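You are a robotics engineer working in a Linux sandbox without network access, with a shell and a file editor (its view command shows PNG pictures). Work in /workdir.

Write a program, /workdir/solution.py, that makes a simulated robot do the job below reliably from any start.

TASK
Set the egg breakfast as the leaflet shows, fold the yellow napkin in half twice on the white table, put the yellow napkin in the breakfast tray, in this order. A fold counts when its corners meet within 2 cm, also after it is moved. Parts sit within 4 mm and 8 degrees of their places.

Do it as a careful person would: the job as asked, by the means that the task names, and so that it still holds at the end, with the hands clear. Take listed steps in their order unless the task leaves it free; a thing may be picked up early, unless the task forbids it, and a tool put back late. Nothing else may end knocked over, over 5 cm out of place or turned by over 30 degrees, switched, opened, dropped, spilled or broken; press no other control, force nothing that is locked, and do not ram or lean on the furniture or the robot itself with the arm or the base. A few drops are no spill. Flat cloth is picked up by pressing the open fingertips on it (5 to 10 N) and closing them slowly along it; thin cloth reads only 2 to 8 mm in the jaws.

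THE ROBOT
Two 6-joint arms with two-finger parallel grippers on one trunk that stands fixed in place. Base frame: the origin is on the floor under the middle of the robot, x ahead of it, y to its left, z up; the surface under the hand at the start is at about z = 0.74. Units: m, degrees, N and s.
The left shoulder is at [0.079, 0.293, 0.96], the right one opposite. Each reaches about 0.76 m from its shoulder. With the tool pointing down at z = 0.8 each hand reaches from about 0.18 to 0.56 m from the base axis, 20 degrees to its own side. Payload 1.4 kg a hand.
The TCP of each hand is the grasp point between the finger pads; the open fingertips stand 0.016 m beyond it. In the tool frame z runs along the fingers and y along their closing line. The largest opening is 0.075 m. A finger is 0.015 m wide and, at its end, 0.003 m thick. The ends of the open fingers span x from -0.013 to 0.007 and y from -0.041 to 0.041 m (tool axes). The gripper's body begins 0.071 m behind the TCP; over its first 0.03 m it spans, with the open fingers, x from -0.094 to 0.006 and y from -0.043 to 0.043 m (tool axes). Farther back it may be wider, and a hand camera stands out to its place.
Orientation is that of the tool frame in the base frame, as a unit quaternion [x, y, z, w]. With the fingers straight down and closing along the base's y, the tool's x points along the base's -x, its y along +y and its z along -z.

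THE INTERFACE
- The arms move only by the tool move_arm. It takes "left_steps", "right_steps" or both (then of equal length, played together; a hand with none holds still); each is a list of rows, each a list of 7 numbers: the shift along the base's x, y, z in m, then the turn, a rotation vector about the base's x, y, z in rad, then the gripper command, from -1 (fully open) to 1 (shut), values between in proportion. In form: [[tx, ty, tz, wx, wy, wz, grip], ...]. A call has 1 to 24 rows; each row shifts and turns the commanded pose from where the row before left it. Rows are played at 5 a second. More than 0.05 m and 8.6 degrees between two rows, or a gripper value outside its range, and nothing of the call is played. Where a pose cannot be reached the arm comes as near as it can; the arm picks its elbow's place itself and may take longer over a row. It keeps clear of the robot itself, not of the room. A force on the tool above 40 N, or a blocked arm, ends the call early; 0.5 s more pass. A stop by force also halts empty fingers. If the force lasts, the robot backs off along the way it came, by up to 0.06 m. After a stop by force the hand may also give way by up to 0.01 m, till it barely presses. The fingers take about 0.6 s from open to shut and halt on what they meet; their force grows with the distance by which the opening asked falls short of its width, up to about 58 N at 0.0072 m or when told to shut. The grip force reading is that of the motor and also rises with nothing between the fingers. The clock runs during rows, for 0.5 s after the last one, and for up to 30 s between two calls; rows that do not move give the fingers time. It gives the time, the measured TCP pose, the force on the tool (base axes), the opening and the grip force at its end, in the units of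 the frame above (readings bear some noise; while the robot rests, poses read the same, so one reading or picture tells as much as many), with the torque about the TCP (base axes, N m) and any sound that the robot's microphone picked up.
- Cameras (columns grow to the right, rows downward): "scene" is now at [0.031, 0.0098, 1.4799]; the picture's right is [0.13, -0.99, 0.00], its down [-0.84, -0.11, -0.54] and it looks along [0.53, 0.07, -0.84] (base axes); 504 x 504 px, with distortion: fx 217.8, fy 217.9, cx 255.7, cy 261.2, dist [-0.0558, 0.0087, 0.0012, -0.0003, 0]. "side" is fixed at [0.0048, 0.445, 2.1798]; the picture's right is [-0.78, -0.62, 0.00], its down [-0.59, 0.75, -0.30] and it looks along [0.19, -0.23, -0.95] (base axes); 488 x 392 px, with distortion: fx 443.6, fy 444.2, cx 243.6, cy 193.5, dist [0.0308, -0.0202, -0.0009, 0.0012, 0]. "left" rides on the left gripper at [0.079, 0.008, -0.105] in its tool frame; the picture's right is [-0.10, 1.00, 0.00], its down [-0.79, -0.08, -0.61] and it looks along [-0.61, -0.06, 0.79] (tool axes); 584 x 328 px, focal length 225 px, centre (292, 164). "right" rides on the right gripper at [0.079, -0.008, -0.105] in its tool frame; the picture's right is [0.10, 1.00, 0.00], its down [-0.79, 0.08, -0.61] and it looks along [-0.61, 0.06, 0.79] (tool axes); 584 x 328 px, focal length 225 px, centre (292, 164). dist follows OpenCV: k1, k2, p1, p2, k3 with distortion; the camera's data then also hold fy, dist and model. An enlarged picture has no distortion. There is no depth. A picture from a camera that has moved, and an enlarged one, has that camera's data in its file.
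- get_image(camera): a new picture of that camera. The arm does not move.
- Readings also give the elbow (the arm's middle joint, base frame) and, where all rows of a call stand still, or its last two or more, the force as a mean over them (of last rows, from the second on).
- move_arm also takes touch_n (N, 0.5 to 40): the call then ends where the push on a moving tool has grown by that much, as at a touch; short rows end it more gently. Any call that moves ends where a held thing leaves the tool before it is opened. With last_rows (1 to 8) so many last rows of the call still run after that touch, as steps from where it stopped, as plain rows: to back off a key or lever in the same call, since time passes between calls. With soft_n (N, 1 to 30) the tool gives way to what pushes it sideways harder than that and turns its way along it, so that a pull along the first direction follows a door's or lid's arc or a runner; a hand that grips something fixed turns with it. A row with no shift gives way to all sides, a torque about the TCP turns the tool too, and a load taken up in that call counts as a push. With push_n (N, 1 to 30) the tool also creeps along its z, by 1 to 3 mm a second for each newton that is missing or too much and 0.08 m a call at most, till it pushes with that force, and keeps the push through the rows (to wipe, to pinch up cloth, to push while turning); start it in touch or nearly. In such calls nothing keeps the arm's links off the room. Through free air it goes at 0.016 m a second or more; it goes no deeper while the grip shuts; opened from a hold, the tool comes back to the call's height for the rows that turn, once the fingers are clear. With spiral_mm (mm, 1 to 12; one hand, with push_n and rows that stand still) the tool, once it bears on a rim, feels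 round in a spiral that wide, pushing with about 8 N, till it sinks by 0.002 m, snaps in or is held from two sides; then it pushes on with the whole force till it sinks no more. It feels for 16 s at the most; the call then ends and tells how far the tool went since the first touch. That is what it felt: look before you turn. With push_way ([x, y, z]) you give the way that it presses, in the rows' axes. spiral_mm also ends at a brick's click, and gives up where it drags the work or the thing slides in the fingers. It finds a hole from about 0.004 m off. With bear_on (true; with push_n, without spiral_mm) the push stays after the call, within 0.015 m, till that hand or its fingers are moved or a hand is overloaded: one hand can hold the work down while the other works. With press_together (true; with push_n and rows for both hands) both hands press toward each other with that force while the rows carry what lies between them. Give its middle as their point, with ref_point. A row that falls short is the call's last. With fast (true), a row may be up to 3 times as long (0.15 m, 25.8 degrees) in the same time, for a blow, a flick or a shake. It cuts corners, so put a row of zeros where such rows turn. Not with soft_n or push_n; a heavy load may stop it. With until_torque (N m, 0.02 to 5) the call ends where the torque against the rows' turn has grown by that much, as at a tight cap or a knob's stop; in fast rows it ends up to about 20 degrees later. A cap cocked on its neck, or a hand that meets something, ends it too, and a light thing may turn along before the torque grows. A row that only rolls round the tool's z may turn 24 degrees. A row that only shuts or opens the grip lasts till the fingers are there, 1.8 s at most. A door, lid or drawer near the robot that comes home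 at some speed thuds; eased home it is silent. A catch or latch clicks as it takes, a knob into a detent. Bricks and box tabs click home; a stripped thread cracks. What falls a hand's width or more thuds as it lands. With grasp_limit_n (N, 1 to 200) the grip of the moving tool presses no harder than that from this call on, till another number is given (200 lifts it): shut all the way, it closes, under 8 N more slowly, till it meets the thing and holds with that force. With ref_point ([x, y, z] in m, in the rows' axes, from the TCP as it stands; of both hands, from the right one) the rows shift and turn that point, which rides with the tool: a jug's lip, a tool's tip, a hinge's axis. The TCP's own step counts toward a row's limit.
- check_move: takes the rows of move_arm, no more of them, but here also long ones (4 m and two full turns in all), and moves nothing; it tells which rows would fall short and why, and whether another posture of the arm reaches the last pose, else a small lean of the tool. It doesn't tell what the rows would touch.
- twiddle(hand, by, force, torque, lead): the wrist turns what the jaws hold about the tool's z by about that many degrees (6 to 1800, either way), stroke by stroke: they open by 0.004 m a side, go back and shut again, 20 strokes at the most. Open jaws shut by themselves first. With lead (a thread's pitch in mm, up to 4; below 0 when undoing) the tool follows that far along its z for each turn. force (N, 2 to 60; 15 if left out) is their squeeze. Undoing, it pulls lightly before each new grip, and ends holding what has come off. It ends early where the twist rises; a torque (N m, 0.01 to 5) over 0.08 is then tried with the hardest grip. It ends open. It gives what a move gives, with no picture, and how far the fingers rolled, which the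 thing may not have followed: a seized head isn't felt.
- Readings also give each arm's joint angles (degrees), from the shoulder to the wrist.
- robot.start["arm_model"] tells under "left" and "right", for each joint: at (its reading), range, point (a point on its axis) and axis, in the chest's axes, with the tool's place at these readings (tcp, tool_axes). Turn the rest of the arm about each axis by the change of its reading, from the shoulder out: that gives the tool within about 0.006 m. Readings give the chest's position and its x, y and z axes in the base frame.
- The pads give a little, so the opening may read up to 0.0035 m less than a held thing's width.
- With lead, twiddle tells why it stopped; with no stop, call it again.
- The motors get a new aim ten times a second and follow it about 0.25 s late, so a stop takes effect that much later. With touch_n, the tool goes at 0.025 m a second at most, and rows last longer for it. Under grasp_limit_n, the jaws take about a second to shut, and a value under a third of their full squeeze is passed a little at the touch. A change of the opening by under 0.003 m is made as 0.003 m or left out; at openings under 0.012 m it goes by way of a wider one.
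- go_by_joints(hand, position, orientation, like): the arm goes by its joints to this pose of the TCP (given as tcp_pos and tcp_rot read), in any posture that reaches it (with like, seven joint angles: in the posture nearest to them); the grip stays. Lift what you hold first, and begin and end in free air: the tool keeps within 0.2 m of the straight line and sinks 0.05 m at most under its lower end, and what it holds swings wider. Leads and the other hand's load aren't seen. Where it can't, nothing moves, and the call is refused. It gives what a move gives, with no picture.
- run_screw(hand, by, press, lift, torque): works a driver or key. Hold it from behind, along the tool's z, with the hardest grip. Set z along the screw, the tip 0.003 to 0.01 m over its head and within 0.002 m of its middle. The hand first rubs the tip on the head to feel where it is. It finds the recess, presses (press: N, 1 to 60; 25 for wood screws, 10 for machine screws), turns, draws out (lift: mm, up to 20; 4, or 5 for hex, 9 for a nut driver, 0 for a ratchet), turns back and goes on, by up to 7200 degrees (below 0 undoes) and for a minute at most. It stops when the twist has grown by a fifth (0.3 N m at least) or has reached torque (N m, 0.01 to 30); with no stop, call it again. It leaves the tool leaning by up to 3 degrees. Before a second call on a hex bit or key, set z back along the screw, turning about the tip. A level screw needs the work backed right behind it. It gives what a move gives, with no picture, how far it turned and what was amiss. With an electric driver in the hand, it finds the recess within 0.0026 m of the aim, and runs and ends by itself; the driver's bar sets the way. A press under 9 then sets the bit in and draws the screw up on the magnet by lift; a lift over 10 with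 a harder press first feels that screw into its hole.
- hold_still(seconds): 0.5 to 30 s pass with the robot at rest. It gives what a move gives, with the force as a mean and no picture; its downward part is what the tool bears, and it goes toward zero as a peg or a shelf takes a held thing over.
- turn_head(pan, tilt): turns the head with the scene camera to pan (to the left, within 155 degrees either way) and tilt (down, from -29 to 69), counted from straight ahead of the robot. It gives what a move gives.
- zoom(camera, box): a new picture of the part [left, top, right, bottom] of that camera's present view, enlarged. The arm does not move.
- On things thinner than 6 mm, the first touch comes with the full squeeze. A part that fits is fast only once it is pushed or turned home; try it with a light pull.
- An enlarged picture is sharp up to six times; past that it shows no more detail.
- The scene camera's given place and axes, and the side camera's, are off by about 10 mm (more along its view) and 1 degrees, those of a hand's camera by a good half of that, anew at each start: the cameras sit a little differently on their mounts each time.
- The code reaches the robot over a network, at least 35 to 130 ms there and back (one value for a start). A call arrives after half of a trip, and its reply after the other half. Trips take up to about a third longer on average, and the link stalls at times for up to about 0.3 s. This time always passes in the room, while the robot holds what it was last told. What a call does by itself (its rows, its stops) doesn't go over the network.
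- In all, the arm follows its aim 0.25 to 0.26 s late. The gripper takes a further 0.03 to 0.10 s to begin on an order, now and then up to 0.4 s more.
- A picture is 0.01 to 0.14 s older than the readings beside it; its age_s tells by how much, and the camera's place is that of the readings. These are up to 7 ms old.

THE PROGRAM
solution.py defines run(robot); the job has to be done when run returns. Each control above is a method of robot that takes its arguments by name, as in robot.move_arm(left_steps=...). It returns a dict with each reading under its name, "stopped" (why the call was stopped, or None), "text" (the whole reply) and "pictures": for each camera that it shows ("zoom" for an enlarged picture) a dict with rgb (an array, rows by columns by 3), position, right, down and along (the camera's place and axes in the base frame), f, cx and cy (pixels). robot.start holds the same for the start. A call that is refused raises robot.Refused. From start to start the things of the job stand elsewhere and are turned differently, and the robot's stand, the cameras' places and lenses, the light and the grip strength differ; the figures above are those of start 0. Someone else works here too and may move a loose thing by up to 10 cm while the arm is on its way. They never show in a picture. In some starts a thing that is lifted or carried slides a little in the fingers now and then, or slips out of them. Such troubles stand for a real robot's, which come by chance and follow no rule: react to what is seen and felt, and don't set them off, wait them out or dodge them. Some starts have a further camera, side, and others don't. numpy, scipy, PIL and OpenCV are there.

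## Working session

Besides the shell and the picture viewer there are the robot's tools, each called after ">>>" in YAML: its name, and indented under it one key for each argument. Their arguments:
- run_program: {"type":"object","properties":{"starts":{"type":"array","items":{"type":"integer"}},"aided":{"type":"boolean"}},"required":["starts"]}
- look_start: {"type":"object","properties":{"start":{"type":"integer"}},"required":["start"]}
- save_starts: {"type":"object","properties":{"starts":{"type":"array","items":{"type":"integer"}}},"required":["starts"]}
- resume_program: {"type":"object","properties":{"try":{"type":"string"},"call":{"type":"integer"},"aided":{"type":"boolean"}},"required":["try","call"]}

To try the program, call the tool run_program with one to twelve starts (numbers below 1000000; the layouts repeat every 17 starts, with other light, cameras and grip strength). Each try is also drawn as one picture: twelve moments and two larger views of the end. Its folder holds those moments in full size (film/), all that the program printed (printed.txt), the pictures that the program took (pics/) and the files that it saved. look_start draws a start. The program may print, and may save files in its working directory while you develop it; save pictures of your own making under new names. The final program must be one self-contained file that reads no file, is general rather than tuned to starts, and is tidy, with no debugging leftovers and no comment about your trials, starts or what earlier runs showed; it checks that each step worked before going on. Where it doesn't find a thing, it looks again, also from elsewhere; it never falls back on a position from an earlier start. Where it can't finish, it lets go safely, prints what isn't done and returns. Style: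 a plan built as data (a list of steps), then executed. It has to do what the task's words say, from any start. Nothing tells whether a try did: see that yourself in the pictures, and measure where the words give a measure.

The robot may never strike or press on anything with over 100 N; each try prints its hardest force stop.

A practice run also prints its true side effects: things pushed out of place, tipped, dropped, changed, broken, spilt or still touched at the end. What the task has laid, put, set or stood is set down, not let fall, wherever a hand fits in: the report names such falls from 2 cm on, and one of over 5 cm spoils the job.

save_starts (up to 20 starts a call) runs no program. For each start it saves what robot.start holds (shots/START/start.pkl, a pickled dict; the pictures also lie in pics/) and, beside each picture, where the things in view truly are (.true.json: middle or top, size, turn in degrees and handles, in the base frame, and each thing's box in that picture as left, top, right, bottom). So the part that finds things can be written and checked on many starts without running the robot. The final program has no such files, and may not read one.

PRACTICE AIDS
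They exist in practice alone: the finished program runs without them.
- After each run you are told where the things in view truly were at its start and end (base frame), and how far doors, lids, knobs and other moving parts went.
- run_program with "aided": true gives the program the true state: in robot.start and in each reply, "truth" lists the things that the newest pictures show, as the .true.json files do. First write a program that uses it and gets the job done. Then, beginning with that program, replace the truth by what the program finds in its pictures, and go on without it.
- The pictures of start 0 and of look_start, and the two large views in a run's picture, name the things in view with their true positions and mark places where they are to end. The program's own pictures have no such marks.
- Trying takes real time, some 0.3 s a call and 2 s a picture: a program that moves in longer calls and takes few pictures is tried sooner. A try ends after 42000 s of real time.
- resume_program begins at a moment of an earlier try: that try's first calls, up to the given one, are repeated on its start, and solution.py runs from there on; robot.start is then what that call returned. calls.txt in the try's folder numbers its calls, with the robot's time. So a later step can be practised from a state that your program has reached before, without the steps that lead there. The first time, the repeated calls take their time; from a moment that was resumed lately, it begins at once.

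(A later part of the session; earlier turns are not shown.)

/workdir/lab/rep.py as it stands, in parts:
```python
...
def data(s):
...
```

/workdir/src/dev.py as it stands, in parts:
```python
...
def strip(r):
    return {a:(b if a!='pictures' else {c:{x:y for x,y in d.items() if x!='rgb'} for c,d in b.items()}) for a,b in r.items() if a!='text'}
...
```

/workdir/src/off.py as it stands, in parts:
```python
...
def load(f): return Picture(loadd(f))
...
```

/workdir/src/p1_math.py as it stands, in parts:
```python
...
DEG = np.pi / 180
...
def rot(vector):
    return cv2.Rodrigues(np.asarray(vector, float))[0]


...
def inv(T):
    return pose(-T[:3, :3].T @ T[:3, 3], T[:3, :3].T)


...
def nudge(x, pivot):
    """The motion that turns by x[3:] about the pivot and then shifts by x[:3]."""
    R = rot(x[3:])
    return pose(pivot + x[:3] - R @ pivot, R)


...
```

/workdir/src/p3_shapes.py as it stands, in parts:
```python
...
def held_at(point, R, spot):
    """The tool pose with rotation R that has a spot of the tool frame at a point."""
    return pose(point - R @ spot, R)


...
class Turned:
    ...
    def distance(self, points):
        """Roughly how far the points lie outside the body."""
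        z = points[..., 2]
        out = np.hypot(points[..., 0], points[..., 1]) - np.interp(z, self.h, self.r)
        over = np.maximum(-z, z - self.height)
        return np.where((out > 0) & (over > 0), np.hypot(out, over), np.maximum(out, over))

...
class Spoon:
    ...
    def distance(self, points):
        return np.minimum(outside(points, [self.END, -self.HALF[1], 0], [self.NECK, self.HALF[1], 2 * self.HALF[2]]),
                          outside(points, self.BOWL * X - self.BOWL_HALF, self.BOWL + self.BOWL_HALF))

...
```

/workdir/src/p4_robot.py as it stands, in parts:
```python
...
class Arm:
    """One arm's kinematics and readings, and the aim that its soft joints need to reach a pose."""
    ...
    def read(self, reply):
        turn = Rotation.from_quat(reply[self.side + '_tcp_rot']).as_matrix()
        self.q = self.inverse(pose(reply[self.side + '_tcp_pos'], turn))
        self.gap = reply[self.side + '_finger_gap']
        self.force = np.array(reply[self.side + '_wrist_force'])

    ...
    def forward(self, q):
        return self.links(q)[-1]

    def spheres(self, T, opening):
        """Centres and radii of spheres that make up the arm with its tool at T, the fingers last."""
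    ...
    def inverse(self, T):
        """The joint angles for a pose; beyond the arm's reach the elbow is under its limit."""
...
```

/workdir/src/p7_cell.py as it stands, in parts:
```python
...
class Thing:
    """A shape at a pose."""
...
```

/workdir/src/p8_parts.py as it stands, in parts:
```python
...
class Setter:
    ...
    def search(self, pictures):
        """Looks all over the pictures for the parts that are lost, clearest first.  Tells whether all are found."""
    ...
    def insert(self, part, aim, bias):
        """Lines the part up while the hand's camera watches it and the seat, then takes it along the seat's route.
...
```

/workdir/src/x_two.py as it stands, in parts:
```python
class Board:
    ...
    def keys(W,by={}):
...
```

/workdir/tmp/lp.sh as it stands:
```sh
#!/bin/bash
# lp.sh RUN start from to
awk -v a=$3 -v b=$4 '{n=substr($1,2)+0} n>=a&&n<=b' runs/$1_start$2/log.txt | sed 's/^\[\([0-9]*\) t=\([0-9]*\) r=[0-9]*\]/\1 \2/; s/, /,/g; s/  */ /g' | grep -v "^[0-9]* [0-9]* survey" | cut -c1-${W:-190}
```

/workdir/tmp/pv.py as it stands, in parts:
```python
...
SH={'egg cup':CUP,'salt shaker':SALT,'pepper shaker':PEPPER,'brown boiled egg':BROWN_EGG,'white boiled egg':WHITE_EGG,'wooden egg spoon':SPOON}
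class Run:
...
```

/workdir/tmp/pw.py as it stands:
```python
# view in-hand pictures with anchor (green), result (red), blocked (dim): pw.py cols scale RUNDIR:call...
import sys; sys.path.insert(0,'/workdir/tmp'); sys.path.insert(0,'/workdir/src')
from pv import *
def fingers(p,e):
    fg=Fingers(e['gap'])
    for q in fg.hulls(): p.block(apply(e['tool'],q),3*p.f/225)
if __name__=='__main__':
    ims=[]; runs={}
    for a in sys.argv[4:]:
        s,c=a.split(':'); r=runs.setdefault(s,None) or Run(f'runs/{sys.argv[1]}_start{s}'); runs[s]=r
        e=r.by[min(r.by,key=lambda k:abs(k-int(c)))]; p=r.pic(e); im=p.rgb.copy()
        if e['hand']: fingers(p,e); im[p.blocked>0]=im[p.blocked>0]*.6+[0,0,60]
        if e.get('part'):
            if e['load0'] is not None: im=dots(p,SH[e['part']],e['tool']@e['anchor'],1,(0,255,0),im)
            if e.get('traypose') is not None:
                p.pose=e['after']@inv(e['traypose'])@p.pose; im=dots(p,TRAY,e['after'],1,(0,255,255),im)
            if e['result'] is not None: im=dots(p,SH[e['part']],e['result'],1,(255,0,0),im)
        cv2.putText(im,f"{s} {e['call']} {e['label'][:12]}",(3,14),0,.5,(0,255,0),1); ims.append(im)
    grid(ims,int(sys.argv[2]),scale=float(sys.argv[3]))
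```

View /workdir/tmp/m.png

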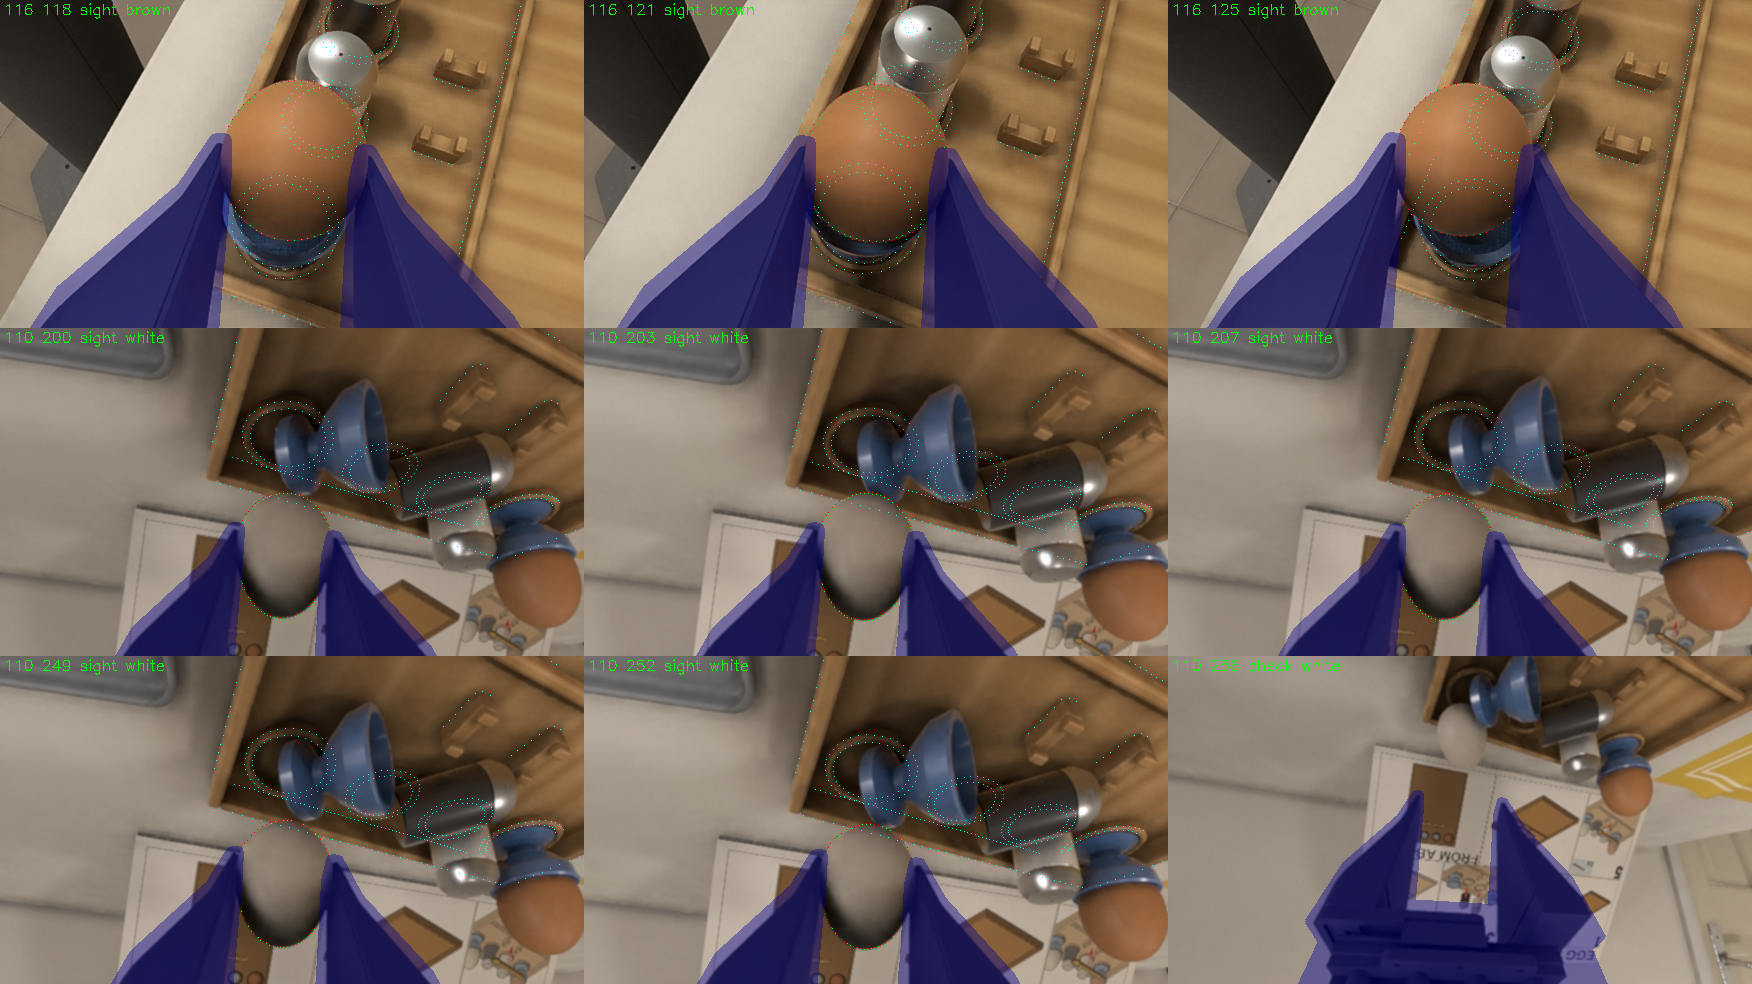

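```bash
cd /workdir && cat tmp/pv.py | head -50; python3 - <<'E'
import pickle,numpy as np
d=pickle.load(open('runs/027_start110/data.pkl','rb'))
for e in d:
    if 128<=e['call']<=182:
        t=e['truth']
        print(e['call'],e['label'],[ (x['centre'],x['tilt']) for x in t['egg cup']],[(x['centre'],x['tilt']) for x in t['pepper shaker']],[(x['centre'],x['tilt']) for x in t['brown boiled egg']])
E
```

```text
# view in-hand pictures of a parts run: pv.py RUNDIR cols scale call...
import sys; sys.path.insert(0,'/workdir/src')
from off import *
SH={'egg cup':CUP,'salt shaker':SALT,'pepper shaker':PEPPER,'brown boiled egg':BROWN_EGG,'white boiled egg':WHITE_EGG,'wooden egg spoon':SPOON}
class Run:
    def __init__(s,d):
        s.R=Replay(d); s.data=pickle.load(open(d+'/data.pkl','rb')); s.by={e['call']:e for e in s.data}
    def pic(s,e):
        p=Picture(next(iter(s.R.reply(e['call'])['pictures'].values()))); p.pose=e['camera']; return p
if __name__=='__main__':
    r=Run(sys.argv[1]); ims=[]
    for c in map(int,sys.argv[4:]):
        e=r.by[min(r.by,key=lambda k:abs(k-c))]; p=r.pic(e); im=p.rgb.copy()
        if e.get('result') is not None: im=dots(p,SH[e['part']],e['result'],1,(255,0,0),im)
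        cv2.putText(im,f"{e['call']} {e['label'][:12]}",(3,14),0,.5,(0,255,0),1); ims.append(im)
    grid(ims,int(sys.argv[2]),scale=float(sys.argv[3]))
130 check pepper shaker [([0.619, 0.04, 0.767], 0), ([0.607, -0.127, 0.767], 0)] [([0.612, -0.07, 0.774], 0)] [([0.512, -0.378, 0.763], 76)]
131 check pepper shaker [([0.619, 0.04, 0.767], 0), ([0.607, -0.127, 0.767], 0)] [([0.612, -0.07, 0.774], 0)] [([0.512, -0.378, 0.763], 76)]
136 inspect brown boiled egg [([0.619, 0.04, 0.767], 0), ([0.607, -0.127, 0.767], 0)] [([0.612, -0.07, 0.774], 0)] [([0.512, -0.378, 0.763], 76)]
140 follow brown boiled egg [([0.619, 0.04, 0.767], 0), ([0.607, -0.127, 0.767], 0)] [([0.612, -0.07, 0.774], 0)] [([0.512, -0.378, 0.763], 76)]
142 follow brown boiled egg [([0.619, 0.04, 0.767], 0), ([0.607, -0.127, 0.767], 0)] [([0.612, -0.07, 0.774], 0)] [([0.512, -0.378, 0.763], 76)]
144 follow brown boiled egg [([0.619, 0.04, 0.767], 0), ([0.607, -0.127, 0.767], 0)] [([0.612, -0.07, 0.774], 0)] [([0.512, -0.378, 0.763], 76)]
148 sight brown boiled egg [([0.619, 0.04, 0.767], 0), ([0.607, -0.127, 0.767], 0)] [([0.612, -0.07, 0.774], 0)] [([0.616, 0.042, 0.829], 22)]
149 sight brown boiled egg [([0.619, 0.04, 0.767], 0), ([0.607, -0.127, 0.767], 0)] [([0.612, -0.07, 0.774], 0)] [([0.616, 0.042, 0.829], 22)]
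157 survey [([0.619, 0.04, 0.767], 0), ([0.607, -0.127, 0.767], 0)] [([0.612, -0.07, 0.774], 0)] [([0.509, -0.387, 0.761], 102)]
158 survey [([0.619, 0.04, 0.767], 0), ([0.607, -0.127, 0.767], 0)] [([0.612, -0.07, 0.774], 0)] [([0.509, -0.387, 0.761], 102)]
161 inspect brown boiled egg [([0.619, 0.04, 0.767], 0), ([0.607, -0.127, 0.767], 0)] [([0.612, -0.07, 0.774], 0)] [([0.509, -0.387, 0.761], 102)]
165 follow brown boiled egg [([0.619, 0.04, 0.767], 0), ([0.607, -0.127, 0.767], 0)] [([0.612, -0.07, 0.774], 0)] [([0.509, -0.387, 0.761], 102)]
167 follow brown boiled egg [([0.619, 0.04, 0.767], 0), ([0.607, -0.127, 0.767], 0)] [([0.612, -0.07, 0.774], 0)] [([0.509, -0.387, 0.761], 102)]
169 follow brown boiled egg [([0.619, 0.04, 0.767], 0), ([0.607, -0.127, 0.767], 0)] [([0.612, -0.07, 0.774], 0)] [([0.509, -0.387, 0.761], 102)]
173 sight brown boiled egg [([0.619, 0.041, 0.767], 0), ([0.589, -0.109, 0.767], 84)] [([0.59, -0.043, 0.766], 102)] [([0.609, 0.033, 0.82], 1)]
174 sight brown boiled egg [([0.619, 0.041, 0.767], 0), ([0.589, -0.109, 0.767], 84)] [([0.59, -0.043, 0.766], 102)] [([0.609, 0.033, 0.82], 1)]
176 sight brown boiled egg [([0.618, 0.04, 0.768], 4), ([0.589, -0.109, 0.767], 84)] [([0.59, -0.043, 0.766], 102)] [([0.614, 0.038, 0.806], 3)]
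177 sight brown boiled egg [([0.618, 0.04, 0.768], 4), ([0.589, -0.109, 0.767], 84)] [([0.59, -0.043, 0.766], 102)] [([0.614, 0.038, 0.806], 3)]
179 sight brown boiled egg [([0.619, 0.041, 0.767], 0), ([0.589, -0.109, 0.767], 84)] [([0.59, -0.043, 0.766], 102)] [([0.619, 0.039, 0.81], 3)]
180 sight brown boiled egg [([0.619, 0.041, 0.767], 0), ([0.589, -0.109, 0.767], 84)] [([0.59, -0.043, 0.766], 102)] [([0.619, 0.039, 0.81], 3)]
```

```bash
cd /workdir && cat src/p7*.py src/p5*.py
```

```text
# ---------------------------------------------------------------- the work cell

SAFE = TABLE + 0.14


class Thing:
    """A shape at a pose."""

    def __init__(self, shape, T):
        self.shape, self.pose = shape, T

    @property
    def middle(self):
        return apply(self.pose, self.shape.middle)

    @property
    def surface(self):
        return apply(self.pose, self.shape.surface)

    def distance(self, points):
        return self.shape.distance(apply(inv(self.pose), points))


class Cell:
    """The robot together with what it knows of itself and of the tray."""

    def __init__(self, robot):
        self.body = Body(robot)
        self.belief = Belief(self.body)
        self.backdrop, self.white = Thing(Backdrop(), None), None
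        self.things = [self.backdrop]
        self.near, self.left = 0.0, 1.0

    def clearance(self, arm, T, opening, without=(), touching=False, loaded=True, litter=0.0):
        """How far an arm with its tool at T stays from the tray, the things, and the table with `litter` that high on it.

        With `loaded`, what the hand holds counts too.  With `touching`, the fingers may touch the table and the tray's floor.
        """
        centres, radii = arm.spheres(T, opening)
        if arm.load and loaded:
            points = apply(T, arm.load.surface[::2])
            centres, radii = np.vstack([points, centres]), np.r_[np.zeros(len(points)), radii]
        wall, floor = TRAY.distances(apply(inv(self.belief.tray), centres))
        floor = np.minimum(floor, outside(centres, [self.near, -2, 0], [2, self.left, TABLE + litter]))
        if touching:
            floor[-2 * len(arm.FINGER):] = 1
        gaps = [wall, floor] + [thing.distance(centres) for thing in self.things
                                if thing.pose is not None and thing not in without]
        return float((np.min(gaps, axis=0) - radii).min())

    def apart(self, poses, opening=OPEN):
        """How far the arms stay from each other; one with no pose given stays where it is."""
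        (a, ra), (b, rb) = (arm.spheres(poses[arm] if arm in poses else arm.target, opening) for arm in self.body.arms)
        return float((np.linalg.norm(a[:, None] - b, axis=2) - ra[:, None] - rb).min())

    def travel(self, targets, openings=None, speed=0.18):
        """Swings tools to their targets, as high as it takes to pass all else."""
        paths = {}
        for arm, T in targets.items():
            if arm.margin(T) < 0:
                raise Trouble(f'the {arm.side} arm cannot reach there')

            def room(P):
                return min(self.clearance(arm, P, OPEN), arm.guard(P), self.apart({arm: P}))

            wanted = min(30 * MM, room(arm.target) - MM, room(T) - MM)
            options = [arm.sweep(T, speed, rise * DEG) for rise in (0, 6, 13, 22, 35)]
            paths[arm] = max(options, key=lambda path: min(wanted, *map(room, path)))
        return self.body.move(paths, openings and {arm: [opening] for arm, opening in openings.items()}, rest=1)

    def park(self, *arms):
        """Swings arms to the sides, out of the scene camera's view of the table."""
        rests = {arm: np.radians([72 * arm.sign, 14, 82, 80, 0, 0]) for arm in arms}
        away = {arm: arm.forward(q) for arm, q in rests.items() if np.abs(arm.q - q).max() > 10 * DEG}
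        if away:
            self.travel(away, speed=0.22)

    def find_tray(self):
        """Finds the tray anywhere on the table, with the head turned if need be."""
        belief = self.belief
        for pan in (None, 0, -25, 25):
            if pan is not None:
                self.body.turn_head(pan, 57)
            whole = belief.look(None, box(0.22, 0.72, -0.6, 0.45))
            self.white, guess = whole.white(), tray_guess(whole)
            if guess is None:
                continue
            picture = self.tray_picture(guess)
            guess = Fit(TRAY, [picture], guess, spread(10 * MM, np.array([0.5, 0.5, 4]) * DEG), 12 * MM).pose
            both = [Fit(TRAY, [picture], guess @ pose(rotation=rot(turn * Z)), spread(2 * MM, DEG), 3 * MM)
                    for turn in (0, np.pi)]
            belief.put_tray(max(both, key=lambda fit: fit.support).pose, 20 * MM)
            if belief.see_tray(None, [picture], 8 * MM):
                self.backdrop.pose = pose(belief.tray[:3, 3] + (TRAY.HALF[1] + 5 * MM) * X)
                return
        raise Trouble('the breakfast tray is not to be seen')

    def tray_picture(self, T):
        return self.belief.look(None, apply(T, box(-0.145, 0.145, -0.2, 0.2, 0, 0.02)))

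    def tray_view(self, arm, turn, tilt, lean, distance):
        """A reachable pose, clear of the table, from which the hand's camera has the tray in view."""
        centre = self.belief.tray[:3, 3]
        outward = unit((centre - arm.base) * [1, 1, 0])
        R = pointing(heading(outward) + turn * DEG, tilt * DEG, lean * DEG)
        position = centre - R @ (arm.mount[:3, 3] + distance * unit([-0.35, 0, 1]))
        position[2] = max(position[2], SAFE)
        for back in np.arange(0, 0.4, 0.02):
            T = pose(position - back * outward, R)
            if arm.margin(T) > 4 * DEG:
                return T
        return None

    def calibrate(self, arm, views):
        body, belief, good = self.body, self.belief, 0
        for view in views:
            T = self.tray_view(arm, *view)
            if T is None:
                continue
            self.travel({arm: T})
            picture = belief.look(arm)
            belief.see_fingers(arm, picture)
            fit = belief.see_tray(arm, [picture], 40 * MM if good == 0 else 15 * MM)
            good += fit is not None
        return good

# ---------------------------------------------------------------- calibration

class Belief:
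    """A Kalman filter over the tray's pose and the errors of the cameras' mounts and of the arms."""
    SCENE, TRAY = slice(0, 6), slice(6, 9)
    JOINTS, MOUNT = {'left': slice(9, 24), 'right': slice(30, 45)}, {'left': slice(24, 30), 'right': slice(45, 51)}

    def __init__(self, body):
        self.body = body
        joints, sag = np.radians([0.6, 0.5, 0.6, 2.5, 1.6, 3]), np.radians([0.3, 0.3, 0.3])
        base, mount = np.r_[[12 * MM] * 3, [0.4 * DEG] * 3], np.r_[3 * MM, 3 * MM, 6 * MM, [0.35 * DEG] * 3]
        scene = np.r_[7 * MM, 7 * MM, 15 * MM, [0.8 * DEG] * 3]
        self.P = np.diag(np.r_[scene, np.zeros(3), np.tile(np.r_[joints, sag, base, mount], 2)] ** 2)
        self.x = np.zeros(len(self.P))
        for arm in body.arms:
            self.x[self.JOINTS[arm.side]][6:9] = np.radians([0.35, 0, 0.45])
            middle = pose([0.4, 0.3 * arm.sign, 0.85], pointing(0))
            self.pin(arm, arm.inverse(middle), lambda T: T[:3, 3] - middle[:3, 3], 2.5 * MM)

    def pin(self, arm, q, miss, noise):
        """Learns that miss, a function of the tool's true pose at the motor angles q, is about zero."""
        def value(x):
            return np.atleast_1d(miss(arm.true(q, x[self.JOINTS[arm.side]])))

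        H = np.array([value(self.x + step) - value(self.x) for step in 1e-5 * np.eye(len(self.x))]).T / 1e-5
        self.update(H, H @ self.P @ H.T + noise ** 2 * np.eye(len(H)), -value(self.x), 0)

    def update(self, H, before, change, after):
        """Takes in that the quantities H @ x, with a covariance `before`, have changed and now have another."""
        gain = self.P @ H.T @ np.linalg.inv(before)
        self.x += gain @ change
        self.P -= gain @ (before - after) @ gain.T
        for arm in self.body.arms:
            arm.errors = self.x[self.JOINTS[arm.side]].copy()

    @property
    def tray(self):
        return self.tray_at(self.x)

    def tray_at(self, x):
        east, north, turn = x[self.TRAY]
        return pose([east, north, TABLE], rot(turn * Z))

    def put_tray(self, T, shift=8 * MM, turn=3 * DEG):
        """Forgets where the tray was, and takes T as the new guess."""
        self.x[self.TRAY] = T[0, 3], T[1, 3], heading(T[:, 0])
        self.P[self.TRAY], self.P[:, self.TRAY] = 0, 0
        self.P[self.TRAY, self.TRAY] = np.diag([shift, shift, turn]) ** 2

    def loosen_tray(self, by):
        """Allows for the tray having been nudged."""
        self.P[self.TRAY, self.TRAY] += np.diag([by, by, by / 0.2]) ** 2

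    def mount(self, arm, x):
        return arm.mount @ nudge(x[self.MOUNT[arm.side]], np.zeros(3))

    def camera(self, arm, x):
        """The true pose of an arm's camera or, with no arm, of the scene camera."""
        if arm is None:
            return Picture.placed(self.body.lenses['scene']) @ nudge(x[self.SCENE], np.zeros(3))
        return arm.true(arm.q, x[self.JOINTS[arm.side]]) @ self.mount(arm, x)

    def look(self, arm=None, around=None):
        """A picture with its true pose: the whole view, or one enlarged to hold the points `around`."""
        name = arm.side if arm else 'scene'
        lens, camera = self.body.lenses[name], self.camera(arm, self.x)
        picture = self.body.picture(name, None if around is None else frame(lens, apply(inv(camera), around)))
        picture.pose = camera
        if arm:
            for hull in Fingers(arm.gap).hulls():
                picture.block(apply(arm.pose, hull), 3 * picture.f / lens['f'])
        return picture

    def observe(self, pictures, shape, relative, slack, within, pivot=None, least=0.3):
        """Fits a shape whose pose in the camera's frame is relative(x), and learns from a good fit."""
        camera = pictures[0].pose
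        T = camera @ relative(self.x)
        pivot = T[:3, 3] if pivot is None else pivot
        steps = 1e-5 * np.eye(len(self.x))
        H = np.array([motion(camera @ relative(self.x + step) @ inv(T), pivot) for step in steps]).T / 1e-5
        S = H @ self.P @ H.T + slack
        fit = Fit(shape, pictures, T, S, within, pivot)
        if fit.support < least or fit.count < 20 or fit.strain > 60:
            return None
        self.update(H, S, fit.x, np.linalg.inv(fit.information / 4 + np.linalg.inv(S)))
        return fit

    def see_tray(self, arm, pictures, within, load=()):
        slack = spread(1.8 * MM, 0.3 * DEG) if arm else spread(0.6 * MM, 0.15 * DEG)
        return self.observe(pictures, Laden(load), lambda x: inv(self.camera(arm, x)) @ self.tray_at(x), slack, within)

    def see_fingers(self, arm, picture):
        """Learns from the fingers' outline how the hand's camera is mounted."""
        blocked, picture.blocked = picture.blocked, np.zeros_like(picture.blocked)
        fit = self.observe([picture], Fingers(arm.gap), lambda x: inv(self.mount(arm, x)),
                           spread(0.3 * MM, 0.1 * DEG), 8 * MM)
        picture.pose, picture.blocked = self.camera(arm, self.x), blocked
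        return fit


def frame(lens, points):
    """The box of a camera's picture, in its own proportions, that holds points of the camera's frame."""
    size = np.array(lens['rgb'].shape[1::-1], float)
    pixels = points[:, :2] / np.maximum(points[:, 2:], 0.02) * lens['f'] + [lens['cx'], lens['cy']]
    low, high = np.clip(pixels.min(0), 0, size), np.clip(pixels.max(0), 0, size)
    half = size * max(((high - low) / size).max(), 1 / 6) / 2
    middle = np.clip((low + high) / 2, half, size - half)
    return np.r_[middle - half, middle + half]
```

```bash
cd /workdir && cat src/off.py | head -70; sed -n 168,175p runs/027_start110/calls.txt | cut -c1-200; python3 - <<'E'
import pickle,numpy as np
np.set_printoptions(precision=3,suppress=True,linewidth=200)
L=pickle.load(open('runs/027_start110/log.pkl','rb'))
print(type(L),len(L)); 
for k in range(169,173):
    e=L[k]; print(k,[ (type(x)) for x in e] if not isinstance(e,dict) else e.keys())
E
```

```text
# offline helpers
import glob, json, pickle, sys, time
exec(''.join(open(f).read() for f in sorted(glob.glob('/workdir/src/p[0-9]*.py'))))
np.set_printoptions(precision=2,suppress=True,linewidth=220,legacy='1.25')
def loadd(f):
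    d=json.load(open(f.replace('.png','.json'))); d['rgb']=cv2.imread(f)[...,::-1].copy(); return d
def load(f): return Picture(loadd(f))
def draw(p,P,col=(255,0,255),k=1,im=None):
    im=cv2.resize(p.rgb,None,fx=k,fy=k,interpolation=cv2.INTER_CUBIC) if im is None else im
    P=P[p.depth(P)>0.01]
    for u in (p.project(P)+.5)*k-.5:
        if 0<=u[0]<im.shape[1]-2 and 0<=u[1]<im.shape[0]-2: x,y=int(u[0]+.5),int(u[1]+.5); im[y:y+2,x:x+2]=col
    return im
def overlay(p,shape,T,col=(255,0,255),k=1,im=None):
    return draw(p,apply(T,np.vstack([e for e,_ in shape.edges(apply(inv(T),p.eye),p.f)])[:,:3]),col,k,im)
def grid(ims,cols,f='tmp/m.png',scale=1):
    h=max(i.shape[0] for i in ims); w=max(i.shape[1] for i in ims); rows=-(-len(ims)//cols)
    M=np.zeros((rows*h,cols*w,3),np.uint8)
    for k,i in enumerate(ims): M[k//cols*h:k//cols*h+i.shape[0],k%cols*w:k%cols*w+i.shape[1]]=i
    cv2.imwrite(f,cv2.resize(M,None,fx=scale,fy=scale,interpolation=cv2.INTER_AREA)[...,::-1])
class Replay:
    """Plays back a run's replies."""
    class Refused(Exception): pass
    class End(BaseException): pass
    def __init__(s,d,strict=False):
        s.d=d; s.log=pickle.load(open(d+'/log.pkl','rb')); s.k=0; s.strict=strict
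        files=sorted(glob.glob(d+'/pics/*.png')); nums=sorted({int(f.split('/')[-1].split('_')[0]) for f in files})
        ks=[k for k,l in enumerate(s.log) if l[2].get('pictures')]
        s.num=dict(zip(ks,nums)) if len(ks)==len(nums) else dict(zip(ks[::-1],nums[::-1])); s.start=s.reply(0)
    def reply(s,k):
        r=dict(s.log[k][2]); r['pictures']={c:dict(v,rgb=cv2.imread(f'{s.d}/pics/{s.num[k]:03d}_{c}.png')[...,::-1].copy()) for c,v in r.get('pictures',{}).items()}
        return r
    def __getattr__(s,name):
        def call(**k):
            s.k+=1
            if s.k>=len(s.log) or s.log[s.k][0]!=name: raise Replay.End(f'replay ends at {s.k}: {name}')
            return s.reply(s.k)
        return call
def mkpic(o):
    c=o['cam']; p=Picture(dict(rgb=o['rgb'],position=c[:3,3],right=c[:3,0],down=c[:3,1],along=c[:3,2],f=o['f'],cx=o['c'][0]+.5,cy=o['c'][1]+.5)); p.blocked=o['blocked']; return p
def dots(p,shape,T,k,col=(0,255,255),im=None):
    im=cv2.resize(p.rgb,None,fx=k,fy=k,interpolation=cv2.INTER_CUBIC) if im is None else im
    P=apply(T,np.vstack([e for e,_ in shape.edges(apply(inv(T),p.eye),p.f)])[:,:3]); u=p.project(P); u=u[p.shows(u)&(p.depth(P)>.01)]
    for x,y in ((u+.5)*k-.5+.5).astype(int): im[y,x]=col
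    return im
def measure(p,T,edges,det,width=1.5):
    """measured offsets along normals, for shape fitting"""
    P=apply(T,edges[:,:3]); u=p.project(P); seen=p.shows(u)&(p.depth(P)>.02)
    E=Edges(p,T,edges,det,int(2.5*width+2))
    if not E.count: return None
    off=np.zeros(E.count)
    for _ in range(4):
        w=E.strength*np.exp(-.5*((E.offsets-off[:,None])/width)**2); tot=w.sum(1); off=w@E.offsets/(tot+1e-12)
    return seen,E.pixels+off[:,None]*E.normal,E.normal,E.share*tot/(tot+1)/(1+(off/width)**2)
def shapefit(views,model,th,sd,widths=(3,2,1.5,1.2,1.2),psd=(.02,.05)):
    """views: list of [pictures, T]; model(th,eye,ref)->list of (edges,detector) with a fixed count for given ref"""
    th=np.array(th,float); th0=th.copy(); sd=np.array(sd,float); n=len(th)
    for width in widths:
        N=np.diag(1/sd**2); g=(th0-th)/sd**2; keep=[]; ss=sw=0
        for v in views:
            pics,T=v[:2]; Js=[];rs=[];ws=[]; piv=T[:3,3]
            for p in pics:
                eye=apply(inv(T),p.eye); base=model(th,eye,th); pert=[model(th+1e-2*e,eye,th) for e in np.eye(n)]
                for k,(ed,det) in enumerate(base):
                    if len(ed)==0: continue
                    m=measure(p,T,ed,det,width)
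                    if m is None: continue
                    seen,u,nn,w=m; f=lambda P:((p.project(P[seen])-u)*nn).sum(1); P=apply(T,ed[:,:3]); r=f(P)
                    J=[(f(apply(nudge(1e-5*e,piv),P))-r)/1e-5 for e in np.eye(6)]+[(f(apply(T,q[k][0][:,:3]))-r)/1e-2 for q in pert]
                    Js.append(np.array(J).T); rs.append(r); ws.append(w)
168 293.1 s move_arm
169 293.1 s zoom
170 295.3 s move_arm
171 300.0 s move_arm
172 304.6 s move_arm
173 304.6 s get_image
174 304.7 s zoom
175 306.5 s move_arm
<class 'list'> 305
169 [<class 'str'>, <class 'dict'>, <class 'dict'>]
170 [<class 'str'>, <class 'dict'>, <class 'dict'>]
171 [<class 'str'>, <class 'dict'>, <class 'dict'>]
172 [<class 'str'>, <class 'dict'>, <class 'dict'>]
```

```bash
cd /workdir && cat > tmp/path.py <<'E'
# path.py RUN start from to : replays commanded rows and prints clearances against true things
import sys; sys.path.insert(0,'/workdir/tmp'); sys.path.insert(0,'/workdir/src')
from pv import *
np.set_printoptions(precision=3,suppress=True,linewidth=200)
d=f'runs/{sys.argv[1]}_start{sys.argv[2]}'; r=Run(d); a,b=int(sys.argv[3]),int(sys.argv[4])
e=r.by[max(k for k in r.by if k<=a)]; arm=Arm('right',r.R.start)
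def true_part(t,shape): return held_at(np.array(t['centre']),rot(t['yaw']*DEG*Z)@rot(t['tilt']*DEG*Y),shape.middle)
things=[(n,Thing(SH[n],true_part(t,SH[n]))) for n in SH for t in e['truth'][n]]
arm.read(r.R.log[e['call']][2]); corr=e['tool']@inv(arm.forward(arm.q))
for k in range(a,b+1):
    name,args,rep=r.R.log[k]
    if name!='move_arm' or 'right_steps' not in args: continue
    arm.read(r.R.log[k-1][2] if 'right_tcp_pos' in r.R.log[k-1][2] else next(r.R.log[j][2] for j in range(k-1,0,-1) if 'right_tcp_pos' in r.R.log[j][2])); T=arm.forward(arm.q)
    print('call',k,rep['stopped'],rep['text'][:0],'F',rep['right_wrist_force'])
    for row in args['right_steps']:
        T=nudge(np.array(row[:6]),T[:3,3])@T; U=corr@T; c,ra=arm.spheres(U,arm.gap)
        g={n[:3]+str(i):(th.distance(c)-ra) for i,(n,th) in enumerate(things)}
        n=sorted(g,key=lambda n:g[n].min())[:3]
        print('  ',U[:3,3],(arm.inverse(T)/DEG).round(),[(m,int(g[m].min()*1e3),int(g[m].argmin())) for m in n])
    arm.read(rep); print('  end',arm.forward(arm.q)[:3,3],T[:3,3])
E
python3 tmp/path.py 027 110 171 172; sed -n 1,400p src/p3*.py | sed -n '/^class Backdrop/,/^class [A-Z][a-z]*[:(]/p' | head -30
```

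```text
class Backdrop:
    """The leaning wall behind which the leaflet stands."""

    def distance(self, points):
        return 0.2 * points[..., 2] - points[..., 0]


class Sunk:Traceback (most recent call last):
  File "/workdir/tmp/path.py", line 9, in <module>
    arm.read(r.R.log[e['call']][2]); corr=e['tool']@inv(arm.forward(arm.q))
    ~~~~~~~~^^^^^^^^^^^^^^^^^^^^^^^
  File "<string>", line 740, in read
KeyError: 'right_tcp_rot'
```

```bash
cd /workdir && python3 - <<'E'
s=open('tmp/path.py').read()
s=s.replace("arm.read(r.R.log[e['call']][2]);","last=lambda k:next(r.R.log[j][2] for j in range(k,-1,-1) if 'right_tcp_pos' in r.R.log[j][2])\narm.read(last(e['call']));")
s=s.replace("arm.read(r.R.log[k-1][2] if 'right_tcp_pos' in r.R.log[k-1][2] else next(r.R.log[j][2] for j in range(k-1,0,-1) if 'right_tcp_pos' in r.R.log[j][2]))","arm.read(last(k-1))")
open('tmp/path.py','w').write(s)
E
python3 tmp/path.py 027 110 171 172
```

```text
call 171 None  F [11.9, -1.7, -2.4]
   [ 0.504 -0.387  0.778] [-27.  73.  49.  71.  34.  49.] [('bro4', -6, 30), ('whi5', 117, 43), ('woo6', 121, 31)]
   [ 0.503 -0.387  0.789] [-27.  71.  50.  72.  34.  49.] [('bro4', -1, 30), ('whi5', 119, 43), ('woo6', 122, 29)]
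   [ 0.502 -0.388  0.804] [-27.  69.  51.  74.  34.  49.] [('bro4', 16, 44), ('woo6', 123, 29), ('whi5', 125, 29)]
   [ 0.5   -0.388  0.819] [-28.  67.  51.  75.  34.  49.] [('bro4', 29, 44), ('woo6', 126, 29), ('whi5', 138, 43)]
   [ 0.499 -0.388  0.834] [-28.  66.  51.  77.  34.  49.] [('bro4', 42, 44), ('woo6', 131, 29), ('whi5', 140, 43)]
   [ 0.499 -0.389  0.85 ] [-28.  64.  50.  79.  34.  49.] [('bro4', 58, 44), ('woo6', 140, 29), ('whi5', 145, 43)]
   [ 0.497 -0.39   0.864] [-28.  63.  49.  81.  34.  48.] [('bro4', 73, 44), ('woo6', 147, 29), ('whi5', 150, 43)]
   [ 0.496 -0.39   0.876] [-28.  62.  48.  83.  34.  48.] [('bro4', 85, 44), ('woo6', 154, 30), ('whi5', 154, 43)]
   [ 0.496 -0.39   0.882] [-28.  61.  48.  84.  34.  48.] [('bro4', 91, 44), ('whi5', 157, 43), ('woo6', 157, 30)]
   [ 0.502 -0.375  0.875] [-25.  61.  49.  81.  33.  47.] [('bro4', 87, 44), ('whi5', 142, 43), ('woo6', 155, 29)]
   [ 0.512 -0.36   0.866] [-23.  60.  51.  75.  32.  45.] [('bro4', 78, 35), ('whi5', 126, 43), ('woo6', 155, 29)]
   [ 0.518 -0.35   0.861] [-21.  60.  53.  72.  31.  44.] [('bro4', 65, 35), ('whi5', 116, 29), ('woo6', 157, 29)]
   [ 0.524 -0.34   0.856] [-19.  59.  54.  68.  30.  42.] [('bro4', 59, 35), ('whi5', 107, 29), ('woo6', 160, 29)]
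   [ 0.531 -0.329  0.851] [-17.  59.  55.  65.  29.  41.] [('bro4', 59, 35), ('whi5', 98, 29), ('woo6', 164, 31)]
   [ 0.537 -0.319  0.847] [-15.  58.  56.  62.  28.  39.] [('bro4', 61, 35), ('whi5', 90, 29), ('egg1', 163, 43)]
   [ 0.543 -0.307  0.844] [-14.  58.  58.  58.  27.  38.] [('bro4', 68, 35), ('whi5', 83, 29), ('egg1', 150, 43)]
   [ 0.549 -0.296  0.84 ] [-12.  57.  59.  55.  26.  37.] [('bro4', 75, 37), ('whi5', 78, 29), ('egg1', 137, 43)]
   [ 0.555 -0.285  0.838] [-10.  57.  60.  52.  26.  35.] [('whi5', 74, 29), ('bro4', 84, 37), ('egg1', 124, 43)]
   [ 0.561 -0.273  0.835] [-8. 56. 62. 48. 25. 34.] [('whi5', 72, 29), ('bro4', 89, 39), ('egg1', 111, 43)]
   [ 0.567 -0.261  0.833] [-7. 56. 63. 45. 24. 32.] [('whi5', 72, 29), ('bro4', 97, 39), ('egg1', 98, 43)]
  end [ 0.568 -0.275  0.814] [ 0.575 -0.271  0.827]
call 172 None  F [0.0, -0.5, 2.2]
   [ 0.566 -0.253  0.819] [-5. 56. 66. 41. 22. 31.] [('whi5', 55, 29), ('egg1', 86, 43), ('bro4', 93, 39)]
   [ 0.571 -0.24   0.818] [-4. 55. 68. 37. 22. 30.] [('whi5', 57, 29), ('egg1', 72, 43), ('bro4', 102, 20)]
   [ 0.576 -0.227  0.818] [-2. 54. 69. 34. 21. 29.] [('egg1', 59, 43), ('whi5', 62, 29), ('bro4', 110, 20)]
   [ 0.581 -0.213  0.818] [-0. 54. 70. 30. 20. 28.] [('egg1', 47, 43), ('whi5', 70, 29), ('pep3', 107, 43)]
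   [ 0.585 -0.2    0.819] [ 2. 53. 71. 27. 19. 26.] [('egg1', 37, 43), ('whi5', 68, 17), ('pep3', 92, 43)]
   [ 0.592 -0.171  0.822] [ 5. 52. 74. 20. 17. 23.] [('egg1', 29, 43), ('whi5', 63, 17), ('pep3', 64, 43)]
   [ 0.598 -0.141  0.827] [ 9. 51. 76. 13. 15. 21.] [('egg1', 15, 29), ('pep3', 39, 43), ('whi5', 67, 17)]
   [ 0.6   -0.111  0.835] [13. 50. 79.  7. 13. 18.] [('egg1', 23, 29), ('pep3', 28, 43), ('sal2', 62, 43)]
   [ 0.6   -0.08   0.844] [16. 49. 81. -0. 11. 15.] [('pep3', 23, 29), ('egg1', 36, 29), ('sal2', 45, 43)]
   [ 0.597 -0.049  0.856] [20. 48. 84. -7.  9. 13.] [('pep3', 34, 29), ('sal2', 46, 29), ('egg1', 63, 31)]
   [ 0.591 -0.018  0.869] [ 23.  48.  86. -13.   7.  10.] [('sal2', 49, 29), ('pep3', 56, 29), ('egg0', 76, 43)]
   [0.582 0.012 0.884] [ 27.  47.  89. -20.   5.   7.] [('sal2', 67, 29), ('egg0', 82, 29), ('pep3', 87, 31)]
   [0.572 0.035 0.897] [ 30.  46.  91. -25.   4.   5.] [('sal2', 88, 29), ('egg0', 95, 29), ('pep3', 113, 36)]
   [0.566 0.047 0.904] [ 31.  46.  92. -28.   3.   4.] [('sal2', 100, 29), ('egg0', 103, 29), ('pep3', 126, 36)]
   [0.566 0.046 0.889] [ 31.  47.  92. -29.   3.   4.] [('sal2', 87, 29), ('egg0', 87, 29), ('pep3', 114, 36)]
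   [0.565 0.047 0.876] [ 31.  49.  92. -31.   3.   4.] [('egg0', 75, 29), ('sal2', 77, 29), ('pep3', 105, 36)]
   [0.565 0.047 0.86 ] [ 31.  51.  92. -34.   3.   4.] [('egg0', 59, 29), ('sal2', 65, 31), ('pep3', 95, 39)]
   [0.565 0.047 0.848] [ 31.  53.  93. -35.   3.   4.] [('egg0', 47, 29), ('sal2', 57, 31), ('pep3', 86, 39)]
   [0.565 0.047 0.841] [ 31.  54.  93. -36.   3.   4.] [('egg0', 41, 29), ('sal2', 53, 31), ('pep3', 83, 39)]
   [0.565 0.047 0.841] [ 31.  54.  93. -36.   3.   4.] [('egg0', 41, 29), ('sal2', 53, 31), ('pep3', 83, 39)]
  end [0.596 0.039 0.836] [0.592 0.037 0.824]
```

```bash
cd /workdir && python3 - <<'E'
import re,glob
for f in sorted(glob.glob('runs/027_start*/log.txt')):
    part=None; ls=None
    for l in open(f):
        if '== ' in l: part=l.split('== ')[1].strip()
        if part and 'boiled' in part:
            if ' sight ' in l: ls=re.search(r'err\[[^\]]*\]',l).group(0).replace(' ','')
            if ' insert ' in l: ins=l.split('insert')[1].strip()
            if ' judge ' in l and part[:5] in l: print(f[14:17],part[:5],ls,'| ins',ins,'| judge',l.split('judge')[1].strip()[6:].replace(', ',','))
E
```

```text
102 brown err[-2.0,0.8,-0.4] | ins 0 high -1.4 [0.1, -0.0, 0.2] 4 -18 | judge  0.37 [-0.2,0.1,0.7,-1.0,-2.8,9.2] [0.1,-0.0,0.2] 4 -18
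102 white err[1.4,-1.8,1.0] | ins 0 high 0.6 [-0.8, 1.3, 0.2] 1 25 | judge  0.47 [-0.2,0.4,0.5,-3.5,-1.4,-5.9] [0.3,0.5,0.2] 1 25
103 brown err[-1.7,-0.1,-0.2] | ins 0 high -1.4 [1.9, 1.6, -0.8] 1 43 | judge  0.15 [0.5,0.3,-0.2,0.7,0.8,-2.0] [2.0,0.6,-0.8] 1 43
103 white err[0.3,-0.6,1.4] | ins 0 high 1.1 [-0.5, 2.0, 1.2] 1 175 | judge  0.34 [-0.4,0.1,0.3,-0.6,-2.6,4.5] [0.7,-0.9,0.2] 1 175
104 brown err[-0.0,-0.8,-0.1] | ins 0 high -0.6 [0.3, 0.0, 0.2] 1 26 | judge  0.29 [0.5,0.5,-0.3,-2.2,0.7,7.2] [0.3,0.0,0.2] 1 26
104 white err[1.1,-1.5,0.1] | ins 0 high -0.7 [-0.9, 1.5, 0.2] 1 7 | judge  0.42 [-0.0,0.4,0.3,-3.4,0.4,17.8] [-1.0,0.5,0.2] 1 7
105 brown err[-0.7,-1.2,0.6] | ins 0 high -0.9 [2.1, 1.9, 0.2] 1 -43 | judge  0.09 [0.4,0.0,-0.1,0.5,-0.1,-7.1] [1.8,-0.1,-0.8] 1 -43
105 white err[-0.9,-0.1,0.5] | ins 0 high -1.1 [0.4, -0.2, 0.2] 0 -3 | judge  0.15 [0.1,0.2,-0.3,-1.0,0.6,4.2] [0.4,-0.2,-0.8] 0 1
107 brown err[-5.1,-1.1,1.0] | ins 0 high 1.2 [4.0, 1.2, 1.2] 17 170 | judge  1.74 [1.9,0.6,0.7,-4.6,13.1,9.2] [1.0,0.2,0.2] 14 171
107 brown err[-2.2,-5.4,-10.8] | ins 0 high -5.8 [5.0, 3.2, 6.2] 3 -130 | judge  0.69 [1.0,-0.6,0.9,3.3,4.5,-3.7] [0.0,-0.8,0.2] 8 -133
107 white err[-4.5,-3.0,-10.5] | ins 0 high -5.6 [4.0, 3.2, 5.2] 2 5 | judge  1.06 [0.0,-1.2,0.2,8.3,-1.7,-8.9] [-0.0,-0.8,0.2] 11 6
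107 white err[-3.1,-7.1,-5.6] | ins 0 high -2.8 [3.0, 7.2, 2.2] 1 14 | judge  0.39 [0.3,-0.5,-0.2,2.9,1.2,4.2] [0.0,0.2,-0.8] 3 6
108 brown err[0.2,-2.0,0.5] | ins 0 high -1.0 [-1.0, 0.2, 0.2] 2 39 | judge  0.2 [-0.3,-0.0,0.0,-1.5,-0.6,-4.6] [0.0,-0.8,0.2] 2 39
108 white err[0.9,-1.6,0.2] | ins 0 high -0.1 [-1.0, 2.2, 0.2] 0 -126 | judge  0.45 [-0.1,0.3,0.5,-3.3,-1.6,-16.4] [0.0,0.2,0.2] 1 -126
110 brown err[-1.4,-0.3,0.1] | ins 0 high -0.7 [2.5, -0.2, 0.2] 3 -95 | judge  0.68 [0.6,-0.5,0.8,3.1,4.4,-10.0] [1.5,-0.2,0.2] 3 -95
111 brown err[-1.8,1.6,-0.6] | ins 0 high -1.3 [2.3, 0.4, 0.2] 1 76 | judge  0.29 [0.4,0.5,0.2,-2.3,-0.3,1.9] [2.3,0.4,0.2] 1 75
111 white err[-0.5,-0.1,0.8] | ins 0 high -0.3 [1.4, -0.7, 0.2] 2 118 | judge  0.68 [0.2,0.6,-0.2,-5.3,0.8,-10.3] [1.4,-0.7,0.2] 2 118
115 brown err[-1.2,2.4,1.5] | ins 0 high 0.7 [-0.4, -0.8, -0.8] 1 131 | judge  0.32 [0.1,-0.3,0.2,2.5,0.3,2.8] [-0.4,-0.8,-0.8] 1 131
115 white err[1.0,0.1,-0.4] | ins 0 high -1.1 [-1.3, 0.4, -0.8] 1 -119 | judge  0.13 [0.1,-0.4,0.0,0.8,-0.6,17.5] [-1.3,0.4,-0.8] 1 -118
118 brown err[0.3,-1.3,0.7] | ins 0 high -1.7 [0.3, -0.6, 0.2] 1 36 | judge  0.09 [0.2,-0.1,0.1,-0.7,-0.3,5.1] [0.3,-0.6,0.2] 1 36
118 white err[0.2,-1.3,0.7] | ins 0 high -0.3 [0.3, 1.2, 0.2] 1 17 | judge  0.87 [-0.1,0.9,0.5,-6.7,-1.9,-11.1] [0.3,1.2,0.2] 1 17
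118 white err[-0.0,-1.4,0.6] | ins 0 high 0.1 [-0.7, 1.2, 1.2] 4 23 | judge  0.21 [0.1,-0.4,0.4,1.6,-0.3,3.8] [0.4,-0.8,0.2] 6 23
```

```bash
cd /workdir && W=170 tmp/lp.sh 027 107 217 310 | head -50; python3 tmp/pw.py 027 3 1.0 107:229 107:250 107:290 112:91 112:94 112:122 118:152 118:157 118:158 2>&1 | tail -3
```

```text
217 335 judge white 0.39 [0.3,-0.5,-0.2,2.9,1.2,4.2] [0.0,0.2,-0.8] 3 6
217 335 check [0.35,0.72] T0.71 err[0.3,-0.7,0.6] tilt 3/3 
217 335 RESULT white boiled egg True [0.0,0.2,-0.8] 3 6 tray [0.479,-0.115]
217 335 == wooden egg spoon
221 345 inspect [0.9] err[1.9,7.3,2.2] tilt 0/0 
223 347 follow [0.9] err[1.5,7.2,2.6] tilt 0/0 tool[0.6,0.5,23.4]
225 348 follow [0.87] err[1.3,7.0,2.2] tilt 0/0 tool[1.1,-0.6,11.2]
226 350 picked gap 9.1 tilt 12 q [-9,27,125,34,12,-93] place q [23,53,80,27,3,-64] 
229 354 sight [0.03,0.04] T0.63 err[0.8,-0.3,2.5] tilt 21/21 off[0.8,-2.1,28.0] 21d held[1.1,0.0,11.2] true[-0.0,-1.8,25.5]
229 354 TROUBLE the wooden egg spoon does not show in the fingers ([-0.0,-1.8,25.5],21,0)
233 365 == wooden egg spoon
242 384 inspect [0.9] err[1.3,5.5,2.1] tilt 0/0 
244 386 follow [0.9] err[1.2,5.0,2.1] tilt 0/0 tool[1.8,0.8,24.0]
246 388 follow [0.88] err[0.9,4.9,1.9] tilt 0/0 tool[1.1,-0.4,11.8]
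247 390 picked gap 9.2 tilt 12 q [-9,28,123,34,12,-92] place q [23,54,79,27,3,-64] 
250 394 sight [0.06,0.07] T0.62 err[0.1,0.4,-0.5] tilt 21/21 off[0.1,1.6,27.0] 21d held[1.1,0.0,11.8] true[0.0,1.2,27.5]
250 394 TROUBLE the wooden egg spoon does not show in the fingers ([0.0,1.2,27.5],21,0)
254 404 == wooden egg spoon
262 421 inspect [0.89] err[1.5,2.9,1.9] tilt 0/0 
264 424 follow [0.89] err[0.7,2.7,1.8] tilt 0/0 tool[2.5,-0.8,22.6]
266 425 follow [0.88] err[0.6,2.5,1.7] tilt 0/0 tool[1.0,-1.4,11.6]
267 427 picked gap 9.1 tilt 12 q [-9,29,122,35,11,-93] place q [23,54,78,27,3,-64] 
270 431 sight [0.06,0.1] T0.61 err[1.1,-1.1,-0.1] tilt 21/21 off[2.1,3.1,27.4] 21d held[1.0,-0.0,11.6] true[1.0,4.2,27.5]
270 431 TROUBLE the wooden egg spoon does not show in the fingers ([1.0,4.2,27.5],21,0)
274 442 == wooden egg spoon
282 461 inspect [0.91] err[0.9,2.6,1.5] tilt 0/0 
284 463 follow [0.9] err[0.6,2.5,1.5] tilt 0/0 tool[1.4,-0.6,23.2]
286 465 follow [0.88] err[0.4,2.3,1.5] tilt 0/0 tool[0.3,0.2,11.9]
287 466 picked gap 6.2 tilt 12 q [-9,30,121,35,12,-93] place q [23,54,78,27,3,-64] 
290 471 sight [0.08,0.11] T0.64 err[0.3,-2.0,3.1] tilt 21/70 off[2.3,0.2,24.6] 21d held[0.3,0.0,11.9] true[2.0,2.2,21.5]
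290 471 TROUBLE the wooden egg spoon does not show in the fingers ([2.0,2.2,21.5],70,-2)
294 481 == wooden egg spoon
302 499 inspect [0.27] err[3.3,3.0,-7.6] tilt 0/86 
302 499 TROUBLE the wooden egg spoon is not where it was seen ([237.0,-195.8,-5.5],86,-3)
302 499 == wooden egg spoon
310 518 inspect [0.33] err[3.2,2.9,-7.6] tilt 0/86 
310 518 TROUBLE the wooden egg spoon is not where it was seen ([237.0,-195.8,-5.5],86,-3)
310 518 END [([0.0,0.2,0.2],0),([0.0,1.2,0.2],0),([-1.0,0.2,0.7],0),([0.0,1.2,0.7],0),([0.0,-0.8,0.2],8),([0.0,0.2,-0.8],3),([237.0,-195.8,-5.5],86)]
```

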